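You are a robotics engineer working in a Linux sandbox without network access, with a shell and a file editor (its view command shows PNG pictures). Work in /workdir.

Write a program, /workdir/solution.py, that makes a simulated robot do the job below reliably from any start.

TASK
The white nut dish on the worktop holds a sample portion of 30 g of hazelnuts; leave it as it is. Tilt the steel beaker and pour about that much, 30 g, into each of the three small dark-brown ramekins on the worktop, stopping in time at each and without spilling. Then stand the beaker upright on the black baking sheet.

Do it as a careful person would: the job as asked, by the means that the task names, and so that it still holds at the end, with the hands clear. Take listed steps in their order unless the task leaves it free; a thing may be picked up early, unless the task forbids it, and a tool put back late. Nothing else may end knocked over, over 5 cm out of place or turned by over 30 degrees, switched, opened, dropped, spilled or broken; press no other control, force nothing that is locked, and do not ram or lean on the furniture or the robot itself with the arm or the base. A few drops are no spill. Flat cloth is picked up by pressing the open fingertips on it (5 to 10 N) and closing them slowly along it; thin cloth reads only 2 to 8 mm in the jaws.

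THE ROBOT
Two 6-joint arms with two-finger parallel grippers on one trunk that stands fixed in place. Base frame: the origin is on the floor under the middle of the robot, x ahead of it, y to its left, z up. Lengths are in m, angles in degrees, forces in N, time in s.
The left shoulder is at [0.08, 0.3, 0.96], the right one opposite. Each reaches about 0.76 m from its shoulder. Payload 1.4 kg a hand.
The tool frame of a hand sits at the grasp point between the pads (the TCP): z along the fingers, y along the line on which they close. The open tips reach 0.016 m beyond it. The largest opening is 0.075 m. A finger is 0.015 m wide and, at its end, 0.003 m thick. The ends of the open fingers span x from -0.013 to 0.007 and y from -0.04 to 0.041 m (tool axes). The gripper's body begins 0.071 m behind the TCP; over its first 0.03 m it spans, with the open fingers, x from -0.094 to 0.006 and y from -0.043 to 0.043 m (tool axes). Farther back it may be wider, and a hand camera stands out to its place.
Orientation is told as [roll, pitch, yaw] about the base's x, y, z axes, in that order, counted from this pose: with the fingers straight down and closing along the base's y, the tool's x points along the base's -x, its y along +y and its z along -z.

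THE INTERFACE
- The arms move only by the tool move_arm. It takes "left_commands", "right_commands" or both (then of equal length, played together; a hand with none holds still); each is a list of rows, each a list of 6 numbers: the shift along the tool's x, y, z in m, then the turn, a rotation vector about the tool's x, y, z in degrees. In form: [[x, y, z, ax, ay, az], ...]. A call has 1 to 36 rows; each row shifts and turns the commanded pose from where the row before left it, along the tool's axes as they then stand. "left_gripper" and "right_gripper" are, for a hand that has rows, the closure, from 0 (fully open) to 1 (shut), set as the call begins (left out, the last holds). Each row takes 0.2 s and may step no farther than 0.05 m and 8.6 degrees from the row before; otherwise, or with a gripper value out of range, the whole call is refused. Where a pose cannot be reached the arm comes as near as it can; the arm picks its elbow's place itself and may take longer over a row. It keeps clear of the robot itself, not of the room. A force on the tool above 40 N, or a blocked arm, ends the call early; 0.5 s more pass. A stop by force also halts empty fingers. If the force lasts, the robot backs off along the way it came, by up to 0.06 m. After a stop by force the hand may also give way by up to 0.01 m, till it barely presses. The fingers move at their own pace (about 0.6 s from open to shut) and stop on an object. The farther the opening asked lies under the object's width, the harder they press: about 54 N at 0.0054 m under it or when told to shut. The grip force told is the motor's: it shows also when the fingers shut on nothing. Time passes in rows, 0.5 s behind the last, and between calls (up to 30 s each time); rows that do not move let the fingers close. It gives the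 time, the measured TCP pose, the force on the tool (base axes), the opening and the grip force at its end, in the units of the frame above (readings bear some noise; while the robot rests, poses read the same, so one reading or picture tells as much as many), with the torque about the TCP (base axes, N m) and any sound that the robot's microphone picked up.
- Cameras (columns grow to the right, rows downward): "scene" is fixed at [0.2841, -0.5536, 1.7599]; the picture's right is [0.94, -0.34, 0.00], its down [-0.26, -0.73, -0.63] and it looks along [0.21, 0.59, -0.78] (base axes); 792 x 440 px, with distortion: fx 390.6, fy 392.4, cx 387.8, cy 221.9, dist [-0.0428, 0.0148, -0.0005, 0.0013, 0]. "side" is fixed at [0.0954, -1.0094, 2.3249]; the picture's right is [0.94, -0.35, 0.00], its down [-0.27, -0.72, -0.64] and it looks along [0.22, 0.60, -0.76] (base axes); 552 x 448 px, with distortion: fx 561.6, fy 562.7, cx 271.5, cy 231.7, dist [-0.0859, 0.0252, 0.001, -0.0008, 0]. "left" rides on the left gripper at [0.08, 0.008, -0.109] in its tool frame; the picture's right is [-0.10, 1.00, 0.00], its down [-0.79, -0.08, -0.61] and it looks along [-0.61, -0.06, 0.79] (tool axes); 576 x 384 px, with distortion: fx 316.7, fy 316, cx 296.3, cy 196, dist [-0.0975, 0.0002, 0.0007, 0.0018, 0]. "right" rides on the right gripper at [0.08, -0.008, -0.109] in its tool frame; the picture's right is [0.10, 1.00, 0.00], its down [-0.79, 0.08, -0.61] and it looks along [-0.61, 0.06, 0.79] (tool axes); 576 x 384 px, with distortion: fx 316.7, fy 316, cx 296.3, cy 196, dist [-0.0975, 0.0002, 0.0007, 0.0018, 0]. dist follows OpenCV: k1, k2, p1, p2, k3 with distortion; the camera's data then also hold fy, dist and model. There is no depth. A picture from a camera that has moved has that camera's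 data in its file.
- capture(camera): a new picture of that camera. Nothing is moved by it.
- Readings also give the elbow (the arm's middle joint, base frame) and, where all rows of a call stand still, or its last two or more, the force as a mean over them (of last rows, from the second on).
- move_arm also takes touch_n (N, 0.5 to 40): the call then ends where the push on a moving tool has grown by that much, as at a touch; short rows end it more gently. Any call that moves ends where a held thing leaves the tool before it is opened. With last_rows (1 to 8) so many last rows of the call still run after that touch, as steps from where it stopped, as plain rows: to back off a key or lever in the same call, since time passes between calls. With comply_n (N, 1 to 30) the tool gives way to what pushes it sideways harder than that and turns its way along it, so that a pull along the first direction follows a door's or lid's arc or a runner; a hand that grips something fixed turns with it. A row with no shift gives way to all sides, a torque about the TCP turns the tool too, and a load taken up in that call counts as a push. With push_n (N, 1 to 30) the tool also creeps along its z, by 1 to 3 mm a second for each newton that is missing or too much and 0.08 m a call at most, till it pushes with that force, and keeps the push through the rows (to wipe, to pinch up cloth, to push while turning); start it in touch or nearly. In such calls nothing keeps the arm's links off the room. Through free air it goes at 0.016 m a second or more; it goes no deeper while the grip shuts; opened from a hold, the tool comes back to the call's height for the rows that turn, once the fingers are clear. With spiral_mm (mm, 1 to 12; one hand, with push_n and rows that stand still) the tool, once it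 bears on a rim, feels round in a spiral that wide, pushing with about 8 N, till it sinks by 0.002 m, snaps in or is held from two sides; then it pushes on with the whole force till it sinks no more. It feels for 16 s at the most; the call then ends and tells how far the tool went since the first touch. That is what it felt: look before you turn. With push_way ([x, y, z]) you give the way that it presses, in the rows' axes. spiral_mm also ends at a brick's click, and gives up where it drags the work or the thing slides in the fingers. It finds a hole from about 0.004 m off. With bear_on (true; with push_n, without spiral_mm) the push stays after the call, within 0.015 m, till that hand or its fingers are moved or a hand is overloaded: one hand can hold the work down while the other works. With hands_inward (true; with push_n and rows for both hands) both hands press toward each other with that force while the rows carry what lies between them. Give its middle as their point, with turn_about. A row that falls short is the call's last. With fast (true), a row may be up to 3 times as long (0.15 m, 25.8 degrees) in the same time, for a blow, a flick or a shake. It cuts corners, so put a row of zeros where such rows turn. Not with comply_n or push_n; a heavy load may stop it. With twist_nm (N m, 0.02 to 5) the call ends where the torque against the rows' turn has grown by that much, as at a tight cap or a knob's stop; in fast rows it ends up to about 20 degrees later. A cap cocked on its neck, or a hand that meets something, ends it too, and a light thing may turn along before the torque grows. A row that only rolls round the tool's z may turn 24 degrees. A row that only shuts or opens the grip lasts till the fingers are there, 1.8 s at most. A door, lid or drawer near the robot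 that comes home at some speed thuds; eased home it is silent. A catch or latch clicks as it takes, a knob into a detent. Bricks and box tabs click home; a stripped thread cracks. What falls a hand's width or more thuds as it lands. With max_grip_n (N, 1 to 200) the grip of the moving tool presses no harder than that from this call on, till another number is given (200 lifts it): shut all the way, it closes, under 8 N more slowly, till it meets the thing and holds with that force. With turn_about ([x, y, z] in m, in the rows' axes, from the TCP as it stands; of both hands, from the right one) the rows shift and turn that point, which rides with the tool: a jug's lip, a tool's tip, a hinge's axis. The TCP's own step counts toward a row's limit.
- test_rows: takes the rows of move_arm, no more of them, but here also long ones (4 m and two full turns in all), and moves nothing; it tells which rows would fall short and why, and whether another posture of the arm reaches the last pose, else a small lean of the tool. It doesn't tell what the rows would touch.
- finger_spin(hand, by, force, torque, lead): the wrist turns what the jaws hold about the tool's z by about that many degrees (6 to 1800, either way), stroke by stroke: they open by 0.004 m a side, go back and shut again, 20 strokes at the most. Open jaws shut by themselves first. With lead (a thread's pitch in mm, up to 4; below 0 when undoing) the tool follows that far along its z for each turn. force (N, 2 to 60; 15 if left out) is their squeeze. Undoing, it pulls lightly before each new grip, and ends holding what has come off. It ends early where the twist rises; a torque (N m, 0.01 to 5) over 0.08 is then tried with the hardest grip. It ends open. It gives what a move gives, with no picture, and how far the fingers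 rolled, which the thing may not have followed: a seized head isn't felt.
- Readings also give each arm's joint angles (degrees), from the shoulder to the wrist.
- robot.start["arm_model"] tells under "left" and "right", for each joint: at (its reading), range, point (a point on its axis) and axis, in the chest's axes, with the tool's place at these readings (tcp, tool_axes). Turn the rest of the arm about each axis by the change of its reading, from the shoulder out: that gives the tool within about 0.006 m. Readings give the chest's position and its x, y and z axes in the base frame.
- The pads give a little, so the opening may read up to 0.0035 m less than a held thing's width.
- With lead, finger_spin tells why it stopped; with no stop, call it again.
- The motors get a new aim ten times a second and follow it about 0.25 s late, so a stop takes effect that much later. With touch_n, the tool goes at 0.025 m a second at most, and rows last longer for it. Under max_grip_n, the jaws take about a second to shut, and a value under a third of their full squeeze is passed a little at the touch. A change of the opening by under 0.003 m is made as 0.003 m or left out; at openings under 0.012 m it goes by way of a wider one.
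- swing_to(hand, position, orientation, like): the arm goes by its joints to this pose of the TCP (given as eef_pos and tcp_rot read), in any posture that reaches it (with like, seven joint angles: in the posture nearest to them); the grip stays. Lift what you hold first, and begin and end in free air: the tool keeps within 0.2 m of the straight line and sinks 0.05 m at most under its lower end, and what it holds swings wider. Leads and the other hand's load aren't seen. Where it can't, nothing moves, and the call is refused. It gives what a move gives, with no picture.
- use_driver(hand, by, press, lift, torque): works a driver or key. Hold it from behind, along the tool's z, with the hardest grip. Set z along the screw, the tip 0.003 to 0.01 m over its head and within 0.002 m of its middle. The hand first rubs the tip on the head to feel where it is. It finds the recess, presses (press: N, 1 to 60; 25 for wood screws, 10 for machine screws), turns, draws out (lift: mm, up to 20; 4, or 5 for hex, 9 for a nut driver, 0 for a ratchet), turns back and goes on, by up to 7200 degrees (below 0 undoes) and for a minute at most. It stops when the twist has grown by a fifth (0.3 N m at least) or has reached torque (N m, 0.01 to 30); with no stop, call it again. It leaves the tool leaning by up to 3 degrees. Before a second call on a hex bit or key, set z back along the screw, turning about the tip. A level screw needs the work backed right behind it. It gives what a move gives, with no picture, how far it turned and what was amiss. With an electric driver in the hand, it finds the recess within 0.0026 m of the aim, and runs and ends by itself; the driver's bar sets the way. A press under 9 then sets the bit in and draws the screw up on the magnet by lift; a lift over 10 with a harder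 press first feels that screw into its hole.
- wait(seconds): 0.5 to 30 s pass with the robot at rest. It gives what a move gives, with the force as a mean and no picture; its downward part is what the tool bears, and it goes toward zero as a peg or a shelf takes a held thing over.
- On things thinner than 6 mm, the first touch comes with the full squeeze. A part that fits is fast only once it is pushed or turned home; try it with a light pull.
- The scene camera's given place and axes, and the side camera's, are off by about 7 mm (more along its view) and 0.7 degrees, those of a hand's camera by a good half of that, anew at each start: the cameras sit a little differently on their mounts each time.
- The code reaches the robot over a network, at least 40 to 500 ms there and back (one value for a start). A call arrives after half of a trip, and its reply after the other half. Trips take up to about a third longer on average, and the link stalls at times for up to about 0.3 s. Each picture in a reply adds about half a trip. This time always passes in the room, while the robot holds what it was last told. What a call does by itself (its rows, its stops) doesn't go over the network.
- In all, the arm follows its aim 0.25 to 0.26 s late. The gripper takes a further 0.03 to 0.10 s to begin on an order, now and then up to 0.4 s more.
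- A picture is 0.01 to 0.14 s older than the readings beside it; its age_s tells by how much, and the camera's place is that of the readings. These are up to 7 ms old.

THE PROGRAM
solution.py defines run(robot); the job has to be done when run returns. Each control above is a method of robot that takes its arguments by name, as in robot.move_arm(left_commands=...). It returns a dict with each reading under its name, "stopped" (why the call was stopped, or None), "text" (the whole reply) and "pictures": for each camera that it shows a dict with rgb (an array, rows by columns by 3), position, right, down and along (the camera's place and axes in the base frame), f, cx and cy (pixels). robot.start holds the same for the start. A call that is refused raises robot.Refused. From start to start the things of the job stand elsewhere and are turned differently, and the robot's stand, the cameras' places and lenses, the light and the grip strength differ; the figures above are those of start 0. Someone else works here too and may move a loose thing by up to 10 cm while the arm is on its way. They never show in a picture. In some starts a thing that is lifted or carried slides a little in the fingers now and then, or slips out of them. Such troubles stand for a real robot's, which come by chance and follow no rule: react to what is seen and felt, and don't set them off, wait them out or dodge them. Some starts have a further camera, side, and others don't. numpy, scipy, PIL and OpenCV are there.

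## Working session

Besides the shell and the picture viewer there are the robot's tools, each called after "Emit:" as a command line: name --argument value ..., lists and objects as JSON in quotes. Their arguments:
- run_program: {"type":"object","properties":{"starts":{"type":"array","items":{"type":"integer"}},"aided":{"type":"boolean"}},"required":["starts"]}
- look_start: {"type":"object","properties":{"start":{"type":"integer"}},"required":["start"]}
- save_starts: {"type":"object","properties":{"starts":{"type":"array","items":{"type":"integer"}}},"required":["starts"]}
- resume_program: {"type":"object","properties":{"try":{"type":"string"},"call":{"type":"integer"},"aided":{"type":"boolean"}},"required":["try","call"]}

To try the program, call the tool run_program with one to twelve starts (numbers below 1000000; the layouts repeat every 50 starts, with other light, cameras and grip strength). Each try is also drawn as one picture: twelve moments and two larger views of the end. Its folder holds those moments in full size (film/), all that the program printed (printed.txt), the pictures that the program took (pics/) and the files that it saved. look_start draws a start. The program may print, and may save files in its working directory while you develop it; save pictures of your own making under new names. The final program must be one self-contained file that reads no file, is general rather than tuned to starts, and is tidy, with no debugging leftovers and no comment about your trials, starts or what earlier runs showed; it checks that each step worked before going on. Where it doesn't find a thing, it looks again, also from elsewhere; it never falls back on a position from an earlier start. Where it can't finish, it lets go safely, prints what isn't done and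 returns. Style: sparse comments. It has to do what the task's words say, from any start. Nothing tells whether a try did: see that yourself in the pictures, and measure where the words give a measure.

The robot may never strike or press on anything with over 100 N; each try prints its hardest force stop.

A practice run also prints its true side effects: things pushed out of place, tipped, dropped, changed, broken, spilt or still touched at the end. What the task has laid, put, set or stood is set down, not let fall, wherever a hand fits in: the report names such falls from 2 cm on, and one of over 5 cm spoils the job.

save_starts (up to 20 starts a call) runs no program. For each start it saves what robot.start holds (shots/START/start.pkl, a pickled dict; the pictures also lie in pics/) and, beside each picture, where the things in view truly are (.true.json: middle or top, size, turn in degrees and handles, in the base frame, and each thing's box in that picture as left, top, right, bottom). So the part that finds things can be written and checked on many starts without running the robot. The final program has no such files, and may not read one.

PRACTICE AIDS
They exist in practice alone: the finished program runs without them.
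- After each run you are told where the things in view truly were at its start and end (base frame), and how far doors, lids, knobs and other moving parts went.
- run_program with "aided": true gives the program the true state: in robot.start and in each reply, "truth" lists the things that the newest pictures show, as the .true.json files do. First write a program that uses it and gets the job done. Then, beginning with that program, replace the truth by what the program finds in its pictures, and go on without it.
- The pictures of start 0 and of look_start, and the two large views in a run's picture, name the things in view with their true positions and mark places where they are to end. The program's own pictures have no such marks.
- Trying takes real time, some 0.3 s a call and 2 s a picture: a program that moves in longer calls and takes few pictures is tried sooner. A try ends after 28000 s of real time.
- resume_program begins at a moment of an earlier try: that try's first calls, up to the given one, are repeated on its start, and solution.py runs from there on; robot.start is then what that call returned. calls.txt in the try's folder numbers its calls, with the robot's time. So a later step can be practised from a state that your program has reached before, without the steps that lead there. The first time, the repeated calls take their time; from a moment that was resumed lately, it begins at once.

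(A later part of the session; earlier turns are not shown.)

```bash
cd /workdir && cat src/e_plan.py src/f_hand.py
```

```text
# Planning.

STANDOFF = 0.065
FIRM_STRETCH = 0.35
LIP_ABOVE_RIM, LIP_BEFORE_MIDDLE = 0.030, 0.010
LOOKING_TILT = 76.0


class Grip:
    """Where the beaker's mouth and axis lie in the tool frame.

    A stretch of 0 is the firmest grip; toward 1 the hand is flatter, higher and reaches farther."""

    def __init__(self, stretch):
        self.stretch, self.pitch, self.opening = stretch, 20 - 18 * stretch, 2 * BEAKER_MOUTH
        axes = hand_axes(0, self.pitch)
        self.axis = axes.T @ UP
        self.mouth = axes.T @ [0.026 * stretch ** 2, 0, 0.041 - 0.03 * stretch]

    @property
    def swing(self):
        return np.degrees(np.arcsin(-self.axis[2])) - self.pitch

    def upright(self, mouth, heading):
        """The tool's pose with the beaker upright, as far as the camera stays clear of the worktop."""
        axes = hand_axes(heading, self.pitch + np.clip(self.swing, -3, 20))
        return mouth - BEAKER_HEIGHT * UP - axes @ (self.mouth - BEAKER_HEIGHT * self.axis), axes

    def axes_for(self, hand, heading, pitch, tilt):
        g, p = np.radians([self.pitch, pitch])
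        roll = np.arccos((np.cos(np.radians(tilt)) - np.sin(g) * np.sin(p)) / (np.cos(g) * np.cos(p)))
        return hand_axes(heading, pitch, -SIDE[hand] * np.degrees(roll))


def looking_postures(hand, grip, target, pitches, away=0.22):
    """Postures within reach that roll the hand so that its camera looks down at the target, past what it holds."""
    eye, camera = camera_mount(hand)
    sight = eye + away * unit(np.array([-SIDE[hand] * 0.6, -0.22, 1]) @ camera)
    heading, postures = bearing(hand, target), []
    for pitch in pitches:
        axes = grip.axes_for(hand, heading, pitch, LOOKING_TILT) if grip else hand_axes(heading, pitch, -SIDE[hand] * 90)
        postures.append(inverse(hand, target - axes @ sight, axes))
    return [q for q in postures if joint_room(q) > 0], postures[-1]


def looking_posture(hand, grip, target, pitch=28, away=0.22):
    reached, flattest = looking_postures(hand, grip, target, range(pitch, 2, -2), away)
    return reached[0] if reached else flattest


def pouring_posture(hand, grip, rim, stance, tilt, ahead=0.0):
    slant, pitch = stance
    axes = grip.axes_for(hand, bearing(hand, rim) + SIDE[hand] * slant, pitch, tilt)
    axis = axes @ grip.axis
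    lip = rim + LIP_ABOVE_RIM * UP + (ahead - LIP_BEFORE_MIDDLE) * unit(axis * [1, 1, 0])
    return inverse(hand, lip + BEAKER_MOUTH * unit(UP - axis[2] * axis) - axes @ grip.mouth, axes)


def pouring_stance(hand, grip, rim, tilt):
    """The slant and pitch of the hand that leave the joints most room around this tilt, and that room."""
    def room(stance):
        return joint_room([pouring_posture(hand, grip, rim, stance, tilt + more, ahead)
                           for more, ahead in ((-20, -0.012), (8, -0.012), (8, 0.01))])

    best = max(itertools.product(range(-5, 51, 5), (2, 6, 10, 14)),
               key=lambda stance: min(room(stance), 4) - 0.03 * abs(stance[0] - 15) - 0.1 * abs(stance[1] - 10))
    return best, room(best)


def can_fill(hand, rim):
    return pouring_stance(hand, Grip(0), rim, 96)[1] > 0 and bool(looking_postures(hand, Grip(0), rim, [16])[0])


def approach(hand, grip, mouth, ramekins, sheet=None):
    """The heading on which the camera, which hangs low behind the fingers, has most room; and that room."""
    def room(heading):
        position, axes = grip.upright(mouth, heading)
        way = position - np.outer([0, 0.04, 0.08], axes[:, 2])
        if joint_room([inverse(hand, point, axes) for point in (way[0] + 0.01 * UP, way[-1])]) < 0:
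            return -1.0
        low = way + axes @ [0.084, 0, -0.117] - (0.018 + mouth[2] - BEAKER_HEIGHT) * UP
        beside = distance(low[:, None], ramekins).min(1) - RAMEKIN_RADIUS
        rooms = [np.maximum(0.6 * (beside - 0.02), low[:, 2] - RAMEKIN_HEIGHT)]
        if sheet:
            rooms.append(np.maximum(0.6 * (sheet.gap(low) - 0.02), low[:, 2] - SHEET_HEIGHT))
        return min(np.min(rooms), 0.025)

    straight = bearing(hand, mouth)
    best = max(straight + np.arange(-40, 41, 8), key=lambda heading: room(heading) - 1e-4 * abs(heading - straight))
    return best, room(best)


def choose_grip(hand, mouth, ramekins, sheet):
    """The firmest grip that reaches the beaker, its heading and its room."""
    best = None
    for stretch in np.arange(0, 1.11, 0.05):
        grip = Grip(stretch)
        heading, room = approach(hand, grip, mouth, ramekins, sheet)
        if room > 0.006:
            return grip, heading, room
        if best is None or room > best[2]:
            best = grip, heading, room
    return best if best[2] > -1 else (grip, heading, room)


def relay_spot(giver, grip, taker, height, ramekins, sheet):
    """A free place between the ramekins and the sheet where one hand can stand the beaker and one can take it."""
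    spots = grid(np.arange(ramekins[:, 0].min(), 0.72, 0.015), np.arange(-0.3, 0.2, 0.015), height).reshape(-1, 3)
    own = np.minimum(distance(spots[:, None], ramekins).min(1) - RAMEKIN_RADIUS - 0.004, sheet.gap(spots)) - BEAKER_FOOT
    reach = np.maximum(distance(spots, arm_base(giver)), distance(spots, arm_base(taker)))
    between = (spots[:, 1] < ramekins[:, 1].min() + 0.02) & (spots[:, 1] > sheet.middle[1] - 0.1)
    worth = np.where(between & (own > 0.015), 0.5 * np.minimum(own, 0.05) - 0.25 * np.maximum(reach - 0.66, 0), -1)
    best, most = None, 0.0
    for k in np.argsort(-worth):
        if worth[k] <= most:
            break
        heading, room = approach(giver, grip, spots[k], ramekins, sheet)
        room = min(worth[k], room, approach(taker, Grip(0.15), spots[k], ramekins, sheet)[1])
        if room > most:
            best, most = (spots[k], heading), room
    if best is None:
        raise Trouble('there is no free place to stand the beaker')
    return best


def sheet_spot(hand, grip, sheet, height, ramekins):
    """The place nearest the sheet's middle at which the hand can stand the beaker, and its heading."""
    inward = unit(arm_base(hand)[:2] - sheet.middle)
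    for nearer in np.arange(0, 0.07, 0.01):
        spot = at_height(sheet.middle + nearer * inward, height)
        heading, room = approach(hand, grip, spot, ramekins)
        if room > 0 and sheet.gap(spot) < -0.05:
            return spot, heading
    return None


# Skills of one hand. Its places are as its own camera and joint readings have them.

FIRST_TILT, LAST_TILT = 84.0, 122.0
COARSE, FINE = (0.022, 1.0), (0.014, 0.5)
NEARLY = 15.0
STANDING_SPREAD = np.array([0.007, 0.007, 0.008, 0.02, 0.03])
HELD_SPREAD = np.array([0.005, 0.002, 0.007, 0.09, 0.035])


class Hand(Arm):
    def __init__(self, robot, hand):
        super().__init__(robot, hand)
        self.grip, self.gripper, self.rise, self.tilt = None, None, 0.0, FIRST_TILT
        self.empty_views = [Picture(robot.start['pictures'][hand])]
        self.parked, self.aside = False, np.array([SIDE[hand], 0, 0, 0, 0, 0])

    def leave(self):
        if self.parked:
            self.parked = False
            self.go(READY)

    def park(self):
        if self.grip:
            self.go(READY + 30 * self.aside)
        elif not self.parked:
            self.go(READY, PARKED + 15 * self.aside, closure=0.0)
            self.parked = True

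    def back_off(self, closure=None):
        position, axes, _ = forward(self.hand, self.q)
        self.go(inverse(self.hand, position - 0.08 * axes[:, 2] + 0.03 * UP, axes),
                inverse(self.hand, position - 0.09 * axes[:, 2] + 0.09 * UP, axes), closure=closure, stride=0.03)

    def overview(self, along):
        self.leave()
        eye, camera = camera_mount(self.hand)
        target = WORK_AREA + [0, along, 0]
        axes = hand_axes(bearing(self.hand, target), 80)
        self.go(inverse(self.hand, target - axes @ (eye + 0.48 * unit(np.array([0, -0.15, 1]) @ camera)), axes))
        picture = self.picture()
        self.park()
        return picture

    def see_beaker(self, place):
        self.leave()
        mouth = at_height(place, TOP + BEAKER_HEIGHT + self.rise)
        for _ in range(3):
            self.go(looking_posture(self.hand, None, mouth, 16), closure=0.0)
            picture = self.picture()
            rim = find_rim(picture, mouth, BEAKER_MOUTH - 0.002, lambda rim: body_score(picture, rim.place) > 0.4)
            if rim is None:
                break
            self.empty_views[1:] = [picture]
            if distance(rim.place, mouth) < 0.035:
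                return rim.place
            mouth = at_height(rim.place, mouth[2])
        raise Trouble('the beaker is not where it was seen')

    def see_standing(self, mouth):
        """The mouth of the beaker that stands just beyond the open fingers."""
        picture = self.picture()
        self.gripper = gripper_mask(self.empty_views + [picture])
        mouth, _, score = fit_beaker(picture, mouth, UP, STANDING_SPREAD, self.gripper)
        if score < 0.68:
            return None
        return mouth - fingertip_offset(picture, self.gripper, *self.pose) * self.pose[1][:, 1]

    def pick(self, mouth, heading, grip):
        def before(back, up=0.0):
            position, axes = grip.upright(mouth, heading)
            return inverse(self.hand, position + up * UP - back * axes[:, 2], axes)

        self.go(before(0.09, 0.085), before(0.08, 0.03))
        self.go(before(STANDOFF), stride=0.015)
        self.settle()
        mouth = self.see_standing(mouth)
        if mouth is None:
            self.back_off()
            raise Trouble('the beaker is not in front of the fingers')
        while joint_room(before(0)) < 0 and grip.stretch < 1.1:
            grip = Grip(grip.stretch + 0.05)
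        self.go(before(STANDOFF - 0.01))
        self.settle(0.0015)
        self.go(before(0), stride=0.02)
        self.settle(0.006, 1)
        self.rise = mouth[2] - TOP - BEAKER_HEIGHT
        position, axes = self.pose
        self.follow([self.q] * 3, closure=1.0)
        if not self.holds:
            self.follow([self.q] * 3, closure=0.0)
            self.back_off()
            raise Trouble('the fingers did not close on the beaker')
        lift = before(0.005, 0.04), before(0.02, 0.08)
        grip.mouth, grip.axis = axes.T @ (mouth - position) * [1, 0, 1], unit(axes.T @ UP * [1, 0, 1])
        self.grip, self.load, grip.opening = grip, 0.27, self.opening
        self.go(*lift, stride=0.025)
        self.weigh()

    @property
    def holds(self):
        return 0.052 < self.opening < 0.073

    @property
    def holds_firmly(self):
        grip = self.grip
        return grip.stretch <= FIRM_STRETCH and self.opening > 0.061 and -9 < grip.swing < 18

    def see_held(self):
        """A picture, by which the grip is corrected where the beaker has slid in the fingers."""
        if not self.holds:
            raise Trouble('the beaker has slipped out')
        picture, grip = self.picture(), self.grip
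        position, axes = self.pose
        slid = max(min(grip.opening, 0.0645) - self.opening, 0) * BEAKER_HEIGHT / (BEAKER_MOUTH - BEAKER_FOOT) / 2
        grip.mouth, grip.opening = grip.mouth + slid * grip.axis, min(grip.opening, self.opening)
        mouth, axis, score = fit_beaker(picture, position + axes @ grip.mouth, axes @ grip.axis,
                                        HELD_SPREAD * (1.5 if slid > 0.004 else 1), self.gripper)
        if score > 0.55:
            grip.mouth = 0.3 * grip.mouth + 0.7 * axes.T @ (mouth - position)
            grip.axis = unit((0.4 * grip.axis + 0.6 * axes.T @ axis) * [1, 0, 1])
        return picture

    def put(self, mouth, heading):
        """Stands the beaker under this place of its mouth, lets go and returns where the mouth is then seen."""
        def above(height):
            position, axes = self.grip.upright(mouth, heading)
            return inverse(self.hand, position + height * UP, axes)

        self.go(above(0.08))
        self.see_held()
        self.go(above(0.03), stride=0.02)
        self.weigh(0.5)
        for depth in (0.012, 0.027, 0.042, 0.057):
            self.go(above(-depth), stride=0.008)
            if -self.miss()[2] > 0.009:
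                break
        floor = -depth - self.miss()[2]
        self.load = 0.1
        self.go(above(floor - 0.002))
        self.load = 0.0
        self.follow([self.q] * 3, closure=0.0)
        self.grip = None
        position, axes, _ = forward(self.hand, self.q)
        self.go(inverse(self.hand, position - STANDOFF * axes[:, 2], axes), stride=0.02)
        mouth = self.see_standing(mouth + floor * UP)
        self.go(inverse(self.hand, position - 0.08 * axes[:, 2] + 0.1 * UP, axes), stride=0.03)
        if mouth is None:
            raise Trouble('the beaker is not seen standing where it was put')
        return mouth

    def hidden(self, picture):
        """The pixels that the fingers and the held beaker cover."""
        position, axes = self.pose
        height, width = picture.rgb.shape[:2]
        tips = picture.project(position + np.array([[0.01, -0.05, 0.022], [0.01, 0.05, 0.022]]) @ axes.T)
        shapes = [np.vstack([tips, [(x, y * height) for x in (0, width) for y in (0.85, 1)]])]
        if self.grip:
            left, right = outline(picture.eye, position + axes @ self.grip.mouth, axes @ self.grip.axis)[:2]
            shapes.append(picture.project(np.vstack([left + 0.1 * (left - right), right + 0.1 * (right - left)])))
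        mask = np.zeros((height, width), np.uint8)
        for shape in shapes:
            cv2.fillConvexPoly(mask, cv2.convexHull(shape.astype(np.int32)), 1)
        return mask > 0

    def see_sheet(self, place):
        for away in (0.38, 0.44):
            middle = at_height(place, TOP + self.rise)
            self.go(looking_posture(self.hand, self.grip, middle, 28, away))
            picture = self.see_held() if self.grip else self.picture()
            score, sheet = find_sheet(picture, middle, 0.14, self.hidden(picture))
            if score > 0.4:
                if distance(sheet.middle, place) < 0.04 or away > 0.4:
                    return sheet
                place = sheet.middle
        raise Trouble('the baking sheet is not where it was seen')

    def see_ramekin(self, place, arrived=False):
        """The rim of the ramekin near a place, seen whole and from the usual side."""
        for shift in ([0, 0, 0], [-0.04, 0, 0.02], [0, -0.05 * SIDE[self.hand], 0.02], [0.04, 0.04 * SIDE[self.hand], 0]):
            aim = place + shift
            for _ in range(3):
                if not arrived:
                    self.go(looking_posture(self.hand, self.grip, aim))
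                self.weigh(0.4)
                rim = find_rim(self.see_held(), aim, RAMEKIN_RADIUS)
                if rim is None:
                    arrived = False
                    break
                if np.linalg.norm(rim.place - aim) < 0.014 and rim.quality > 0.7:
                    return rim
                aim, arrived = rim.place, False
        raise Trouble('a ramekin is not where it was seen')

    def shake(self, rim, stance, tilt, stroke):
        """Tips the beaker to this tilt, jogs it once along itself, tips it back and returns to look."""
        def at(back, ahead=-0.012):
            return pouring_posture(self.hand, self.grip, rim + 0.0004 * back * UP, stance, tilt - back, ahead)

        rows = self.way(at(14)) + [at(7), at(2), at(0), at(0, stroke - 0.012), at(0), at(8), at(14), at(14), at(14), at(20)]
        self.follow(rows + self.steps(rows[-1], looking_posture(self.hand, self.grip, rim)), fast=True)

    def portion(self, rim):
        """The grams in the ramekin, from more pictures where it is near a portion."""
        guesses = [grams_in(rim)]
        if abs(guesses[0] - ENOUGH) < 5:
            again = find_rim(self.picture(), rim.place, RAMEKIN_RADIUS, span=0.02)
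            guesses += [grams_in(again)] if again else []
        return np.mean(guesses)

    def fill(self, rim, grams):
        """Shakes nuts in, a few at a time, till there is a portion or the grip needs renewing; returns the grams."""
        self.tilt -= 1
        place = rim.place
        stance, room = pouring_stance(self.hand, self.grip, rim.place, self.tilt)
        chosen_at = self.tilt
        while grams < ENOUGH and self.holds_firmly:
            if self.tilt > chosen_at + 10:
                stance, room = pouring_stance(self.hand, self.grip, rim.place, self.tilt)
                chosen_at = self.tilt
            if self.tilt > LAST_TILT or room < -6:
                raise Hopeless('no more nuts come out of the beaker')
            stroke, step = FINE if grams > NEARLY else COARSE
            self.shake(rim.place, stance, self.tilt, stroke)
            rim = self.see_ramekin(rim.place, arrived=True)
            if distance(rim.place, place) > 0.04:
                raise Trouble('a ramekin has been moved')
            before, grams = grams, max(grams - 1, self.portion(rim))
            if grams - before < 2:
                self.tilt += 1.5 if grams < 2 else step
        return grams
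```

```bash
cd /workdir && cat src/f_job.py
```

```text
class Job:
    """Keeps the places of the things as the fixed cameras have them; shift leads to the working hand's places."""

    def __init__(self, robot):
        self.robot = robot
        self.left, self.right = self.hands = Hand(robot, 'left'), Hand(robot, 'right')
        self.ramekins = self.beaker = self.sheet = None
        self.shift, self.confirmed = np.zeros(2), False
        self.grams, self.too_far, self.on_sheet = np.zeros(3), set(), False

    @property
    def holder(self):
        return next((hand for hand in self.hands if hand.grip), None)

    @property
    def unfilled(self):
        return [k for k in range(3) if self.grams[k] < ENOUGH]

    @property
    def obstacles(self):
        return self.ramekins + self.shift, Sheet(self.sheet.middle + self.shift, self.sheet.yaw)

    def look_around(self):
        pictures = [Picture(self.robot.capture(camera=name)['pictures'][name])
                    for name in ('scene', 'side') if name in self.robot.start['pictures']]
        views = [(self.left, 0.15), (self.right, -0.2), (self.left, 0.0), (self.right, -0.05)]
        while True:
            ramekins, beaker, sheet = survey(pictures)
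            self.sheet = sheet or self.sheet
            if beaker is not None and not self.holder:
                self.beaker = beaker
            if self.ramekins is None and len(ramekins) >= 3:
                self.ramekins = np.array(ramekins[:3])
            elif self.ramekins is not None and ramekins:
                moves = np.minimum(distance(self.ramekins[:, None], np.array(ramekins)), 0.125)
                for old, new in zip(*linear_sum_assignment(moves)):
                    if moves[old, new] < 0.125:
                        self.ramekins[old] = ramekins[new]
            if self.ramekins is not None and self.beaker is not None and self.sheet:
                return
            if not views:
                raise Hopeless('the beaker, the three ramekins and the sheet were not all found')
            hand, along = views.pop(0)
            pictures.append(hand.overview(along))

    def sighted(self, seen, known):
        if distance(seen, known + self.shift) > (0.09 if self.confirmed else 0.04):
            raise Trouble('something has been moved')
        self.shift, self.confirmed = seen[:2] - known, False

    def rim_of(self, hand, k):
        return at_height(self.ramekins[k] + self.shift, TOP + RAMEKIN_HEIGHT + hand.rise)

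    def reaches(self, hand, k):
        return hand is self.left or (k not in self.too_far and can_fill(hand.hand, self.rim_of(hand, k)))

    @property
    def wanted(self):
        return self.right if all(self.reaches(self.right, k) for k in self.unfilled) else self.left

    def take(self):
        """Picks the beaker up with the hand that needs it, or with the other where only that one gets at it."""
        def awkwardness(hand):
            grip, _, room = choose_grip(hand.hand, at_height(self.beaker + self.shift, TOP + BEAKER_HEIGHT), *self.obstacles)
            return max(grip.stretch, 0.25) + 2 * (room < 0.006) - 0.1 * (hand is self.wanted) + (room < -0.5)

        hand = min(self.hands, key=awkwardness)
        for other in self.hands:
            if other is not hand:
                other.park()
        mouth = hand.see_beaker(self.beaker + self.shift)
        self.sighted(mouth, self.beaker)
        grip, heading, _ = choose_grip(hand.hand, mouth, *self.obstacles)
        hand.tilt = FIRST_TILT + round(self.grams.sum() / 15)
        hand.pick(mouth, heading, grip)

    def hand_over(self, hand, taker):
        spot, heading = relay_spot(hand.hand, hand.grip, taker.hand, TOP + BEAKER_HEIGHT + hand.rise, *self.obstacles)
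        self.beaker = spot[:2] - self.shift
        self.beaker = hand.put(spot, heading)[:2] - self.shift

    def fill(self, hand, k):
        rim = hand.see_ramekin(self.rim_of(hand, k))
        self.sighted(rim.place, self.ramekins[k])
        if hand is self.right and not can_fill(hand.hand, rim.place):
            self.too_far.add(k)
            return
        self.grams[k] = hand.fill(rim, hand.portion(rim))

    def finish(self, hand):
        sheet = hand.see_sheet(self.sheet.middle + self.shift)
        place = sheet_spot(hand.hand, hand.grip, sheet, TOP + BEAKER_HEIGHT + hand.rise, self.obstacles[0])
        if place is None:
            raise Trouble('the baking sheet is out of reach')
        self.sheet = Sheet(sheet.middle - self.shift, sheet.yaw)
        self.beaker = place[0][:2] - self.shift
        mouth = hand.put(*place)
        self.on_sheet = hand.see_sheet(sheet.middle).gap(mouth) < -BEAKER_FOOT
        hand.park()

    def step(self):
        hand = self.holder
        if hand is None:
            return self.take()
        near = [k for k in self.unfilled if self.reaches(hand, k)]
        if near and hand.holds_firmly:
            self.fill(hand, max(near, key=lambda k: (self.grams[k], distance(self.ramekins[k], arm_base(hand.hand)))))
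        elif not self.unfilled and hand is self.right and hand.grip.stretch <= FIRM_STRETCH:
            self.finish(hand)
        else:
            self.hand_over(hand, self.wanted)

    def recover(self):
        for hand in self.hands:
            if hand.grip and not hand.holds:
                hand.grip, hand.load = None, 0.0
                hand.restart()
                hand.back_off()
            elif hand.adrift and hand.grip is None:
                hand.back_off(closure=0.0)
            if hand.adrift:
                hand.anchor()
            hand.park()
        self.look_around()
        self.confirmed = True

    def do(self):
        for hand in self.hands:
            hand.go(PARKED + 15 * hand.aside)
            hand.parked = True
        self.look_around()
        setbacks = 0
        for _ in range(40):
            try:
                self.step()
            except Trouble as trouble:
                setbacks += 1
                if setbacks > 8:
                    raise
                print(f'Looking again: {trouble}.')
                self.recover()
            if self.on_sheet:
                return
        raise Hopeless('the job does not come to an end')

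    def give_up(self):
        for action in (lambda hand: hand.grip and hand is self.right and self.finish(hand),
                       lambda hand: hand.grip and self.hand_over(hand, hand), Hand.park):
            for hand in self.hands:
                try:
                    action(hand)
                except (Trouble, self.robot.Refused) as trouble:
                    print(f'While letting go: {trouble}.')


def run(robot):
    job = Job(robot)
    try:
        job.do()
    except (Trouble, Hopeless, robot.Refused) as trouble:
        print(f'Giving up: {trouble}.')
        job.give_up()
    print('Estimated portions:', ', '.join(f'{grams:.0f} g' for grams in job.grams))
    if job.unfilled:
        print(f'Not done: {len(job.unfilled)} of the ramekins lack their portion.')
    if not job.on_sheet:
        print('Not done: the beaker is not known to stand on the baking sheet.')
```

```bash
cd /workdir && cat src/c_pic.py src/d_disc.py src/d_far.py src/d_heap.py src/d_side.py; head -c 600 src/f_zz_weights.py; wc -c src/f_zz_weights.py
```

```text
# Seeing.

class Picture:
    def __init__(self, data):
        self.rgb = np.asarray(data['rgb'], np.float32)
        self.eye = np.array(data['position'], float)
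        self.axes = np.array([data['right'], data['down'], data['along']], float)
        self.focal = np.array([data['f'], data.get('fy', data['f'])])
        self.middle = np.array([data['cx'], data['cy']])
        self.dist = data.get('dist', [0] * 5)

    def project(self, points):
        seen = (np.asarray(points) - self.eye) @ self.axes.T
        depth = np.maximum(seen[..., 2], 1e-3)
        x, y = seen[..., 0] / depth, seen[..., 1] / depth
        k1, k2, p1, p2, k3 = self.dist
        r2 = x * x + y * y
        gain = 1 + r2 * (k1 + r2 * (k2 + r2 * k3))
        bent = np.stack([x * gain + 2 * p1 * x * y + p2 * (r2 + 2 * x * x),
                         y * gain + p1 * (r2 + 2 * y * y) + 2 * p2 * x * y], -1)
        return np.where(r2[..., None] < 2.2, bent * self.focal + self.middle, -1e3)

    def sample(self, points, image=None):
        """Colours at a 2-D array of points; NaN outside the picture."""
        pixels = self.project(points).astype(np.float32)
        return cv2.remap(self.rgb if image is None else image, pixels, None, cv2.INTER_LINEAR,
                         borderValue=(np.nan,) * 3)


def grid(xs, ys, z):
    x, y = np.meshgrid(xs, ys, indexing='ij')
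    return np.stack([x, y, np.full_like(x, z)], -1)


def worktop_colour(picture, place, span=0.15):
    offsets = np.linspace(-span, span, 60)
    colours = picture.sample(grid(place[0] + offsets, place[1] + offsets, TOP)).reshape(-1, 3)
    colours = colours[np.isfinite(colours[:, 0])]
    if len(colours) < 50:
        return np.median(picture.rgb, (0, 1))
    return np.median(colours[colours[:, 1] > 0.5 * np.percentile(colours[:, 1], 80)], 0)


def tones(picture, place):
    """An image of three layers: dark-or-brown (0 to 1), and darkness and redness against the worktop."""
    ratio = np.log((picture.rgb / worktop_colour(picture, place) + 0.05) / 1.05).astype(np.float32)
    dark, red = -ratio.mean(-1), cv2.GaussianBlur(ratio[..., 0] - ratio[..., 1:].mean(-1), (0, 0), 0.7)
    return np.dstack([np.tanh(np.maximum(dark - 0.15, 0) + np.maximum(red, 0) / 0.4), dark, red])


def disc_scores(layer, radius):
    """For each cell, how fully the layer falls off at this radius (in cells) around it."""
    pad = int(radius) + 6
    padded = np.pad(layer, pad, constant_values=np.nan)

    def ring(distance, angle):
        i, j = pad + int(round(distance * np.cos(angle))), pad + int(round(distance * np.sin(angle)))
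        return padded[i:i + layer.shape[0], j:j + layer.shape[1]]

    return np.mean([np.nan_to_num(ring(radius - 1.7, a) - np.minimum(ring(radius + 1, a), ring(radius + 2, a)))
                    for a in np.arange(36) * np.pi / 18], 0)


class Rim:
    """A level rim as one picture shows it: an ellipse in the plane where it was sought."""
    ANGLES = np.arange(72) * np.pi / 36
    WAYS = np.stack([np.cos(ANGLES), np.sin(ANGLES), 0 * ANGLES], 1)
    TERMS = np.stack([ANGLES * 0 + 1, np.cos(ANGLES), np.sin(ANGLES), np.cos(2 * ANGLES), np.sin(2 * ANGLES)], 1)

    def __init__(self, picture, layers, middle, size, radius):
        self.picture, self.middle = picture, np.array(middle, float)
        self.shape = np.array([size, 0, 0, 0, 0])
        for spread in (0.07, 0.015):
            self.fit(layers, spread * size)
        ray = self.middle - picture.eye
        heading = 2 * np.arctan2(ray[1], ray[0])
        across = self.shape[0] - self.shape[3] * np.cos(heading) - self.shape[4] * np.sin(heading)
        self.place = picture.eye + ray * radius / across

    def fit(self, layers, spread):
        radii = self.shape[0] * np.arange(0.6, 1.4, 0.005)
        seen = self.picture.sample(self.middle + radii[:, None] * self.WAYS[:, None], layers)
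        fall = np.nan_to_num(np.roll(seen, 4, 1) - np.roll(seen, -4, 1))
        edge = np.clip(fall[..., 0] / 0.4, 0, 1) + 0.5 * np.clip(fall[..., 1] / 0.6 - 0.2, 0, 1)
        edge[:, :4] = edge[:, -4:] = 0

        def cells(shapes):
            return np.clip(np.rint((shapes @ self.TERMS.T - radii[0]) / (radii[1] - radii[0])), 6, 153).astype(int)

        dice, rows = np.random.default_rng(0), np.arange(72)
        for narrowing in (1, 0.5, 0.25):
            shapes = self.shape + dice.normal(size=(6000, 5)) * spread * narrowing * [1, 1, 1, 0.5, 0.5]
            soft = cv2.GaussianBlur(edge, (0, 1), 1 + 3 * narrowing)
            self.shape = shapes[soft[rows, cells(shapes)].sum(1).argmax()]
        window = cells(self.shape)[:, None] + np.arange(-6, 7)
        weights = edge[rows[:, None], window] ** 2 + 1e-6
        found, clear = (weights * radii[window]).sum(1) / weights.sum(1), np.minimum(weights.max(1), 1)
        self.shape = least_squares(lambda s: np.r_[(self.TERMS @ s - found) * clear, 0.3 * s[3:]], self.shape,
                                   loss='cauchy', f_scale=0.0005, x_scale=0.001).x
        self.quality = np.mean((clear > 0.25) & (np.abs(self.TERMS @ self.shape - found) < 0.0012))
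        self.middle[:2] += self.shape[1:3]
        self.shape[1:3] = 0


def find_rim(picture, place, radius, plausible=lambda rim: True, span=0.13):
    """The dark round opening near a place, for a camera whose own place is only roughly known."""
    layers = tones(picture, place)
    offsets = np.arange(-span, span, 0.002)
    cells = grid(place[0] + offsets, place[1] + offsets, place[2])
    layer = picture.sample(cells, layers)[..., 0]
    sizes = radius * np.arange(0.82, 1.27, 0.05)
    scores = np.array([disc_scores(layer, size / 0.002) for size in sizes]) - 2 * distance(cells, place)
    for _ in range(4):
        k, i, j = np.unravel_index(scores.argmax(), scores.shape)
        rim = Rim(picture, layers, cells[i, j], sizes[k], radius)
        if rim.quality > 0.55 and abs(rim.place[2] - place[2]) < 0.06 and plausible(rim):
            return rim
        scores[:, distance(cells, cells[i, j]) < 0.02] = -1
    return None


class Sheet:
    def __init__(self, middle, yaw):
        self.middle, self.yaw = np.array(middle[:2], float), yaw

    def gap(self, points):
        """How far points lie outside the sheet's outline; negative inside."""
        over = np.abs((np.asarray(points)[..., :2] - self.middle) @ turn(2, self.yaw)[:2, :2]) - np.array(SHEET_SIZE) / 2
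        return np.linalg.norm(np.maximum(over, 0), axis=-1) + np.minimum(over.max(-1), 0)


def find_sheet(picture, place, span, hidden=None):
    """The black rectangle that fits best within a span of the place: its score (up to 1), and the sheet."""
    _, dark, red = np.moveaxis(tones(picture, place), -1, 0)
    black = np.clip((dark - 0.6) / 0.6, 0, 1) * np.clip(2 - np.abs(red) / 0.2, 0, 1)
    if hidden is not None:
        black[hidden] = np.nan
    offsets = np.arange(-span - 0.18, span + 0.18, 0.005)
    cells = grid(place[0] + offsets, place[1] + offsets, place[2] + SHEET_HEIGHT / 2)
    layer = np.nan_to_num(picture.sample(cells, black) - 0.5)
    away = np.linalg.norm(cells[..., :2] - place[:2], axis=-1)
    around, yaws, scores = grid(*[np.arange(-36, 37) * 0.005] * 2, 0), np.arange(0, 180, 5), []
    for yaw in yaws:
        gap = Sheet((0, 0), yaw).gap(around)
        inside, outside = gap < -0.003, (gap > 0.003) & (gap < 0.03)
        scores.append(cv2.filter2D(layer, -1, inside / inside.sum() - outside / outside.sum()))
    scores = np.where(away < span, scores, -1)
    k, i, j = np.unravel_index((scores - 0.04 * away / span).argmax(), scores.shape)
    return scores[k, i, j], Sheet(cells[i, j], yaws[k])


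def body_score(picture, mouth):
    """From -1 to 1: whether a smooth body with two straight sides stands under this mouth."""
    ray = unit(mouth - picture.eye)
    depths, shares = np.linspace(0.025, 0.115, 31)[:, None, None], np.linspace(-1.5, 1.5, 46)[:, None]
    across = unit(np.cross(ray, UP)) * shares * beaker_radius(depths)
    shade = np.log(picture.sample(mouth - depths * UP + across).mean(-1) + 12)
    shade = shade[np.isfinite(shade).all(1)]
    if len(shade) < 16:
        return 0.5
    sides = np.abs(np.median(shade[:, 2:] - shade[:, :-2], 0))
    bands = np.abs((shade[14:, 15:31] - shade[12:-2, 15:31]).mean(1)).max()
    return np.tanh(np.sqrt(sides[3:11].max() * sides[-11:-3].max()) / 0.08) - np.tanh(bands / 0.25)


def round_things(picture):
    """Lists of (score, place) for what may be a ramekin and for what may be the beaker's mouth."""
    layers = tones(picture, WORK_AREA)
    xs, ys = WORK_AREA[0] + np.arange(-0.3, 0.33, 0.003), WORK_AREA[1] + np.arange(-0.55, 0.5, 0.003)
    found = []
    for height, radii, darkness, redness in ((RAMEKIN_HEIGHT, (0.041, 0.044, 0.047), (1.3, 2.3), (0.27, 0.65)),
                                             (BEAKER_HEIGHT, (0.031, 0.034), (1.5, 3.0), (0.0, 0.8))):
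        cells = grid(xs, ys, TOP + height)
        seen = picture.sample(cells, layers)
        _, dark, red = np.moveaxis(cv2.blur(np.nan_to_num(seen), (13, 13)), -1, 0)
        scores = np.max([disc_scores(seen[..., 0], radius / 0.003) for radius in radii], 0)
        scores -= 0.3 * np.abs(dark - np.clip(dark, *darkness)) + 1.2 * np.abs(red - np.clip(red, *redness))
        found.append([])
        for _ in range(6):
            best = np.unravel_index(scores.argmax(), scores.shape)
            found[-1].append((scores[best], cells[best]))
            scores[np.linalg.norm(cells - cells[best], axis=-1) < 0.07] = -1
    return found[0], [(score + 0.3 * (body_score(picture, place) - 0.5), place) for score, place in found[1]]


def merge(candidates, least, most):
    """The best-supported places among (score, place, weight) from several cameras."""
    left, found = sorted(candidates, key=lambda c: -c[0]), []
    while left:
        near = [c for c in left if distance(c[1], left[0][1]) < 0.065]
        left = [c for c in left if distance(c[1], near[0][1]) >= 0.065]
        score = near[0][0] + sum(max(c[0] - 0.35, 0) for c in near[1:])
        if score > least:
            found.append((score, np.average([c[1][:2] for c in near], 0, [c[2] * max(c[0], 0.1) ** 4 for c in near])))
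    return [place for _, place in sorted(found, key=lambda f: -f[0])[:most]]


def survey(pictures):
    """Where these pictures show the ramekins, the beaker and the sheet; None for what they do not show."""
    bowls, mouths, sheets = [], [], []
    for picture in pictures:
        weight = np.linalg.norm(picture.eye - WORK_AREA) ** -2
        ramekins, beakers = round_things(picture)
        score, mouth = max(beakers, key=lambda c: c[0])
        if score > 0.78:
            way = unit(mouth - picture.eye)
            ramekins = [c for c in ramekins if np.linalg.norm(np.cross(c[1] - mouth, way)) > 0.025]
        bowls += [(*c, weight) for c in ramekins]
        mouths += [(*c, weight) for c in beakers]
        sheets.append(find_sheet(picture, WORK_AREA, 0.55))
    ramekins = merge(bowls, 0.48, 5)
    beakers = [b for b in merge(mouths, 0.66, 3) if all(distance(b, r) > 0.06 for r in ramekins[:3])]
    score, sheet = max(sheets, key=lambda s: s[0])
    return ramekins, beakers[0] if beakers else None, sheet if score > 0.64 else None


def bowl_view(rim):
    """The ramekin as seen straight on, in units of the worktop's colour."""
    ray = unit(rim.place - rim.picture.eye)
    right = unit(np.cross(ray, UP))
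    u, v = np.meshgrid(np.linspace(-1, 1, 177), np.linspace(-1, 1, 177))
    angles = np.arctan2(-v, u) + np.arctan2(right[1], right[0])
    radii = np.hypot(u, v) * (rim.shape[0] + rim.shape[3] * np.cos(2 * angles) + rim.shape[4] * np.sin(2 * angles))
    points = rim.middle + radii[..., None] * np.stack([np.cos(angles), np.sin(angles), 0 * u], -1)
    return rim.picture.sample(points) / worktop_colour(rim.picture, rim.place)


def grams_in(rim):
    """The grams of nuts in a ramekin, as a small convolutional network counts them."""
    def cells(count):
        return np.meshgrid(*[(np.arange(count) + 0.5) * 2 / count - 1] * 2)

    view = cv2.resize(np.nan_to_num(bowl_view(rim), nan=0.1).astype(np.float32), (64, 64), interpolation=cv2.INTER_AREA)
    x = np.log((view + 0.03) / 0.15) @ [[0.4, 1, 0], [0.4, -1, 0.7], [0.2, 0, -0.7]] * (np.hypot(*cells(64)) < 0.94)[..., None]
    elevation = np.degrees(np.arcsin(unit(rim.picture.eye - rim.place)[2]))
    weights = np.frombuffer(base64.b85decode(''.join(NET_WEIGHTS.split())), np.int8) / 127
    for number, (size, stride, gap, outputs, scale) in enumerate(NET_LAYERS):
        if number == 3:
            x = np.dstack([x, *cells(16), np.full((16, 16), elevation / 10 - 5)])
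        reach = gap * (size - 1) + 1
        x = np.pad(x, [((reach - stride) // 2,) * 2] * 2 + [(0, 0)])
        patches = np.lib.stride_tricks.sliding_window_view(x, (reach, reach), (0, 1))[::stride, ::stride, :, ::gap, ::gap]
        kernel, bias, weights = np.split(weights, [patches[0, 0].size * outputs, (patches[0, 0].size + 1) * outputs])
        y = scale * (patches.reshape(*patches.shape[:2], -1) @ kernel.reshape(-1, outputs) + bias)
        x = np.maximum(y, 0.1 * y)
    return max(float(y.sum()), 0.0)


def outline(eye, mouth, axis):
    """Points on the beaker's two sides and on the near parts of its lip and foot, for any number of poses."""
    mouth, axis = mouth[..., None, :], axis[..., None, :]
    depths, bends = np.linspace(0.004, 0.11, 36)[:, None], np.linspace(-1.1, 1.1, 27)[:, None]
    ray = eye - mouth - ((eye - mouth) * axis).sum(-1, keepdims=True) * axis
    toward, across, radii = unit(ray), np.cross(axis, unit(ray)), beaker_radius(depths)
    sine = radii / np.linalg.norm(ray, axis=-1, keepdims=True)
    line, half = mouth - depths * axis + radii * sine * toward, radii * np.sqrt(1 - sine ** 2) * across
    arc = np.cos(bends) * toward + np.sin(bends) * across
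    return line - half, line + half, mouth + BEAKER_MOUTH * arc, mouth - BEAKER_HEIGHT * axis + BEAKER_FOOT * arc


def fit_beaker(picture, mouth, axis, spread, gripper):
    """The mouth and axis that best explain the beaker's outline, and a score up to 1.

    The spread is how far they may be from those given: three shifts (toward the camera, across, along the axis)
    and two leans (toward, across)."""
    shade = cv2.GaussianBlur(np.log(picture.rgb + 12), (0, 0), 0.9)
    sides = np.tanh(np.abs(cv2.Sobel(shade, cv2.CV_32F, 1, 0)).mean(-1) / 0.25)
    rise = cv2.Sobel(cv2.blur(np.log(picture.rgb.mean(-1) + 20), (5, 1)), cv2.CV_32F, 0, 1)
    ends = np.tanh(np.abs(cv2.GaussianBlur(rise, (0, 0), 1) - cv2.GaussianBlur(rise, (0, 0), 4)) / 0.2)
    ends[cv2.dilate(gripper.astype(np.uint8), np.ones((7, 15), np.uint8)) > 0] = 0.3
    across = unit(np.cross(axis, picture.eye - mouth))
    frame = np.array([np.cross(across, axis), across, axis])

    def poses(guesses):
        axes = unit(axis + guesses[..., 3:] @ frame[:2])
        return mouth + guesses[..., :3] @ frame + 0.04 * (axes - axis), axes

    dice, best = np.random.default_rng(0), np.zeros((1, 5))
    for narrowing, blur in ((1, 2.5), (0.4, 1.5), (0.2, 1), (0.1, 0.6), (0.04, 0.6)):
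        guesses = (best + dice.normal(size=(6000 // len(best), len(best), 5)) * spread * narrowing).reshape(-1, 5)
        parts = np.stack([np.nan_to_num(picture.sample(points, cv2.GaussianBlur(edges, (0, 0), blur)), nan=0.3).mean(1)
                          for points, edges in zip(outline(picture.eye, *poses(guesses)), (sides, sides, ends, ends))], 1)
        order = np.argsort(0.02 * ((guesses / spread) ** 2).sum(1) - parts @ [1, 1, 0.8, 0.6])
        best = guesses[order[:40]]
    mouth, axis = poses(best[0])
    left, right = outline(picture.eye, mouth, axis)[:2]
    bands = picture.sample(np.linspace(left, right, 9)[2:-2, 3:], ends)
    fit_beaker.parts = parts[order[0]]
    return mouth, axis, parts[order[0], :3].mean() - np.nan_to_num(bands - 0.15).mean()


def gripper_mask(pictures):
    """The pixels that are dark in all these pictures of a hand camera."""
    return np.max([p.rgb.mean(-1) / np.percentile(p.rgb, 70) for p in pictures], 0) < 0.42


def fingertip_offset(picture, gripper, position, axes):
    """How far along the tool's y the picture shows the open fingertips from where they should be."""
    shifts, ups = np.arange(-0.012, 0.012, 0.00025), np.arange(-0.02, 0.02, 0.0005)
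    tips = []
    for side in (-1, 1):
        x, y = np.meshgrid(ups, side * 0.039 + shifts, indexing='ij')
        dark = picture.sample(position + np.stack([x, y, 0 * x + 0.016], -1) @ axes.T, gripper.astype(np.float32)) > 0.5
        rows = np.flatnonzero(dark.any(1))
        if len(rows) < 10 or rows[-1] == len(ups) - 1:
            return 0.0
        tips.append(shifts[np.nonzero(dark[rows[-1] - 5:rows[-1] + 1])[1]].mean())
    return np.mean(tips) if abs(tips[0] - tips[1]) < 0.011 else 0.0


# The nut counter: kernel size, stride, dilation, outputs and weight scale of each layer, then the weights as bytes.

NET_LAYERS = (
    (4, 2, 1, 16, 0.6386),
    (3, 1, 1, 16, 0.3767),
    (4, 2, 1, 24, 0.6457),
    (3, 1, 1, 24, 0.5075),
    (3, 1, 2, 24, 1.012),
    (3, 1, 3, 16, 0.3813),
    (1, 1, 1, 1, 0.03121),
)
NET_WEIGHTS = """
8T?8S?D%6B0sZ{if$q}ke?A`9>G`i5G!)t6y~#e_2?NB=B_`SeAmQ)~rUTdq^xU%@<Q@bT%Jdx65%{eCMfCzi!ORT_1Pah9@%Q%sa}N~qH2I}SFYfm!5b;L|
+-|qYMl7%j2?Ns<Jt8`R-|7|Y_y}M2_|N_8KOmr6$iCa$*y%U*?+XkgD%a&iC<WjJvLCkfS0xO8T0Rd7?|<v~1?u4FQvBosJ>qYp#5Wrx2}*zJmiOna@DmOZ
zQHH!O0x<G=n3rs30378 src/f_zz_weights.py
```

```bash
cd /workdir && cat dev/hook.py dev/w1.py dev/w2.py dev/scatter.py dev/lib.py dev/labels.py; ls; ls runs 2>/dev/null | tail -30
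```

```text
import time, pickle
np.set_printoptions(precision=4, suppress=True, linewidth=170)
class Spy:
    """dev wrapper: logs calls and saves pictures"""
    def __init__(s, robot):
        s._r = robot; s.start = robot.start; s.Refused = robot.Refused; s.n = 0; s.last = robot.start; s.tag = ''; s.truth = robot.start.get('truth'); s.t0 = time.time(); s.calls = 0; s.extra = None
    def __getattr__(s, k):
        f = getattr(s._r, k)
        def g(**a):
            t = time.time(); r = f(**a); s.calls += 1
            if r.get('truth'): s.truth = r['truth']
            if k == 'capture':
                s.n += 1
                pickle.dump(dict(r, readings={k: v for k, v in s.last.items() if k not in ('pictures', 'text', 'arm_model', 'truth')}, extra=s.extra, call=s.calls, grip=s.__dict__.get('grip')), open('snap_%03d_%s_%s.pkl' % (s.n, a['camera'], s.tag), 'wb'))
            elif 'clock' in r:
                s.last = r
                odd = [l[:110] for l in r['text'].split('\n') if l and not l.startswith(('left joints allow', 'right joints allow', 'left_', 'right_', 'chest', 'clock', 'truth'))]
                if (odd and s.calls > 2 and not s.tag.startswith(('grab', 'count'))) or r['stopped']: print('   !!', s.calls, (r['stopped'] or ' / '.join(odd))[:120])
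            return r
        return g
def things(robot, name):
    return [t for t in robot.truth if t['name'] == name]
def note(robot, arm, tag):
    print('%-10s call %d t %.0f real %.0f' % (tag, robot.calls, robot.last['clock'], time.time() - robot.t0), 'dq', (arm.measured - arm.q).round(1), 'miss', (1000 * arm.miss()).round(1), 'load %.3f open %.4f' % (arm.load, arm.opening))


real_run = run
BEFORE = AFTER = None
def run(robot):
    spy = Spy(robot); state = {}
    def wrap(cls, name, before=None, after=None):
        f = getattr(cls, name)
        def g(self, *a, **k):
            if before: before(self, *a, **k)
            r = f(self, *a, **k)
            if after: after(self, r, *a, **k)
            return r
        setattr(cls, name, g)
    def tag(t, extra=None): spy.tag, spy.extra = t, extra
    def mm(v): return str((1000 * np.asarray(v)).round().astype(int).tolist()).replace(' ', '')
    def at(): return 'c%d' % spy.calls
    def gr(h): return 'o%.1f sw%.0f %s' % (1000 * h.opening, h.grip.swing, mm(h.grip.mouth[::2]))
    wrap(Job, '__init__', after=lambda j, r, *a: state.update(job=j, k=9, seq=[]))
    wrap(Job, 'look_around', lambda j: tag('far'), lambda j, r: print('far', at(), mm(j.ramekins), mm(j.beaker), mm(j.sheet.middle)))
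    wrap(Hand, 'see_beaker', lambda h, p: tag('beaker', np.r_[p[:2], TOP + BEAKER_HEIGHT + h.rise]))
    wrap(Hand, 'see_standing', lambda h, m: tag('standing', m))
    wrap(Hand, 'see_sheet', lambda h, p: tag('sheet', np.r_[p[:2], TOP + h.rise]))
    wrap(Hand, 'see_held', lambda h: setattr(spy, 'grip', (h.grip.mouth.copy(), h.grip.axis.copy())))
    wrap(Hand, 'pick', after=lambda h, r, m, hd, g: print('pick', h.hand, at(), mm(m), 'stretch %.2f rise %.3f load %.2f' % (g.stretch, h.rise, h.load), gr(h)))
    wrap(Hand, 'put', lambda h, m, hd: (tag('put'), state.update(g=gr(h))), lambda h, r, m, hd: print('put', h.hand, at(), mm(m), mm(r - m), state['g']))
    wrap(Hand, 'see_ramekin', lambda h, p, arrived=False: tag('%d_%s' % (state['k'], 't%s_s%.0f' % (state['tilt'], 1000 * state['stroke']) if arrived else 'first'), p))
    wrap(Hand, 'shake', lambda h, rim, st, tilt, stroke: state.update(tilt='%g' % tilt, stance=st, stroke=stroke))
    wrap(Hand, 'portion', after=lambda h, r, rim: state['seq'].append('%s:%.0f' % (state.get('tilt', ''), r) if state.get('tilt') != state.get('shown') else '%.0f' % r) or state.update(shown=state.get('tilt')))
    wrap(Job, 'fill', lambda j, h, k: state.update(k=k, seq=[], tilt=''), lambda j, r, h, k: print('fill', k, h.hand[0], at(), ' '.join(state['seq']), gr(h)))
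    if BEFORE: BEFORE(spy)
    real_run(spy)
    print('end', at(), 'real %.0f' % (time.time() - spy.t0))
    if AFTER: AFTER(spy, state['job'])
def BEFORE(spy):
    global FINE, NEARLY
    FINE = [(0.022, 0.5), (0.012, 0.5)][int(abs(spy.start['left_eef_pos'][0] * 1e4 + spy.start['right_eef_pos'][2] * 1e4 + .5)) % 2]; NEARLY = 8; print('FINE', FINE)
def AFTER(spy, job):
    if not job.holder and job.ramekins is not None:
        job.left.leave(); scatter_all(spy, job.ramekins + job.shift)


def scatter_all(robot, places):
    """practice only: empties the ramekins one by one with the left hand, to count what they held"""
    h = 'left'; A = Arm(robot, h); A.take(robot.last); A.restart()
    places = [np.array(p[:2]) for p in places]; x = min(p[0] for p in places) + 0.07
    order = sorted(range(len(places)), key=lambda k: np.hypot(*(places[k] - [.06, .3])))
    for n, k in enumerate(order):
        rim = at_height(places[k], TOP + RAMEKIN_HEIGHT)
        A.load = 0; A.go(READY, looking_posture(h, None, rim, 24), closure=0.55); robot.tag = 'grab%d' % k
        r = find_rim(A.picture(), rim, RAMEKIN_RADIUS)
        if r is None: print('scatter: not found', k); continue
        rim = r.place; hd = bearing(h, rim)
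        for pitch in (45, 40, 35, 30):
            R = hand_axes(hd, pitch); wall = rim + 0.04 * R[:, 1] - 0.008 * UP
            if joint_room(inverse(h, wall + .04 * UP, R)) > 0: break
        A.go(inverse(h, wall + .1 * UP, R), inverse(h, wall + .04 * UP, R)); A.settle(); A.go(inverse(h, wall, R), stride=.015); A.follow([A.q] * 3, closure=1.0)
        A.load = .15; held = A.opening
        try:
            A.go(inverse(h, wall + .14 * UP - .04 * R[:, 2], R), stride=.03)
            def at(y, p, roll, z=1.13): return inverse(h, np.array([x, y, z]), hand_axes(bearing(h, [x, y]), p, -roll))
            if n:
                y0 = (0.60, 0.26)[n - 1]
                A.go(at(y0, pitch - 15, 0), at(y0, pitch - 25, 45))
                A.go(at(y0 - .05, pitch - 32, 75), at(y0 - .13, pitch - 45, 110), at(y0 - .16, -17, 116), stride=.02, angle=6); A.follow([A.q] * 4)
                A.go(at(y0 - .16, 10, 0, 1.2))
            A.go(inverse(h, np.array([.06, .72, 1.14]), hand_axes(90, 40)))
            A.go(np.array([90, 20, 40, -55, 0, 0.])); A.go(np.array([90, 20, 70, 50, 0, 0.])); A.follow([A.q] * 3, closure=0.0)
            if n:
                A.load = 0; t = np.array([x, y0 - .13, TOP]); eye, cam = camera_mount(h)
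                for p in (110, 100, 90, 80, 70):
                    R = hand_axes(bearing(h, t), p); q = inverse(h, t - R @ (eye + .33 * unit(np.array([0, -.25, 1]) @ cam)), R)
                    if joint_room(q) > 0: break
                A.go(q); robot.tag = 'count%d' % k; robot.extra = t; A.picture()
        except Trouble as e: print('scatter', k, e)
        if not .001 < held < .02: print('scatter: bad grip', k, held)
import pickle,glob,sys,re
for _f in ['a_kin','b_arm','c_pic','d_disc','d_far','d_side','d_heap','e_plan','f_zz_weights']: exec(open(f'/workdir/src/{_f}.py').read())
np.set_printoptions(precision=4,suppress=True,linewidth=170)
def snap(f):
    d=pickle.load(open(f,'rb')); cam=list(d['pictures'])[0]; P=Picture(d['pictures'][cam]); P.d=d; P.cam=cam
    if cam in SIDE:
        s=SIDE[cam]; a=d['readings'][cam+'_joint angles']; P.q=np.array([-s*a[0],a[1],a[3],a[4],s*(a[5]-90),s*a[6]]); P.pose=forward(cam,P.q)[:2]
    return P
def one(run,pat): return snap(glob.glob(f'{run}/snap*{pat}.pkl')[0])
def show(P,g=0.6):
    im=P.rgb[:,:,::-1]*85/P.rgb.mean(); return np.ascontiguousarray((np.clip(im/220,0,1)**g*255).astype('u1'))
def dots(im,P,pts,c=(0,255,0),s=1):
    for p in P.project(np.reshape(pts,(-1,3))): cv2.circle(im,(int(p[0]*s*8+4*(s-1)),int(p[1]*s*8+4*(s-1))),8,c,-1,shift=3)
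def sheet(ims,cols,f='/workdir/m.png',scale=1):
    ims=[cv2.resize(i,None,fx=scale,fy=scale,interpolation=cv2.INTER_AREA if scale<1 else cv2.INTER_CUBIC) for i in ims]
    while len(ims)%cols: ims.append(ims[0]*0)
    cv2.imwrite(f,np.vstack([np.hstack(ims[i:i+cols]) for i in range(0,len(ims),cols)]))
LABELS={'014_start0':65,'014_start3':39,'014_start4':56,'014_start7':7,
'015_start3':35,'015_start6':27,'015_start7':38,'015_start10':40,'015_start14':31,'015_start16':40,'015_start20':48,'015_start23':31,'015_start25':28,'015_start27':36,'015_start28':34}
dev
learn
m.png
m1.png
m2.png
pics
runs
shots
solution.py
src
start0
016_start6
016_start7
017_start10
017_start14
017_start16
017_start20
017_start24
017_start25
017_start28
017_start29
017_start32
017_start38
017_start4
017_start6
018_start24
019_start1
019_start5
019_start6
020_start12
020_start13
020_start15
020_start18
020_start19
020_start2
020_start21
020_start22
020_start26
020_start30
020_start31
020_start9
```

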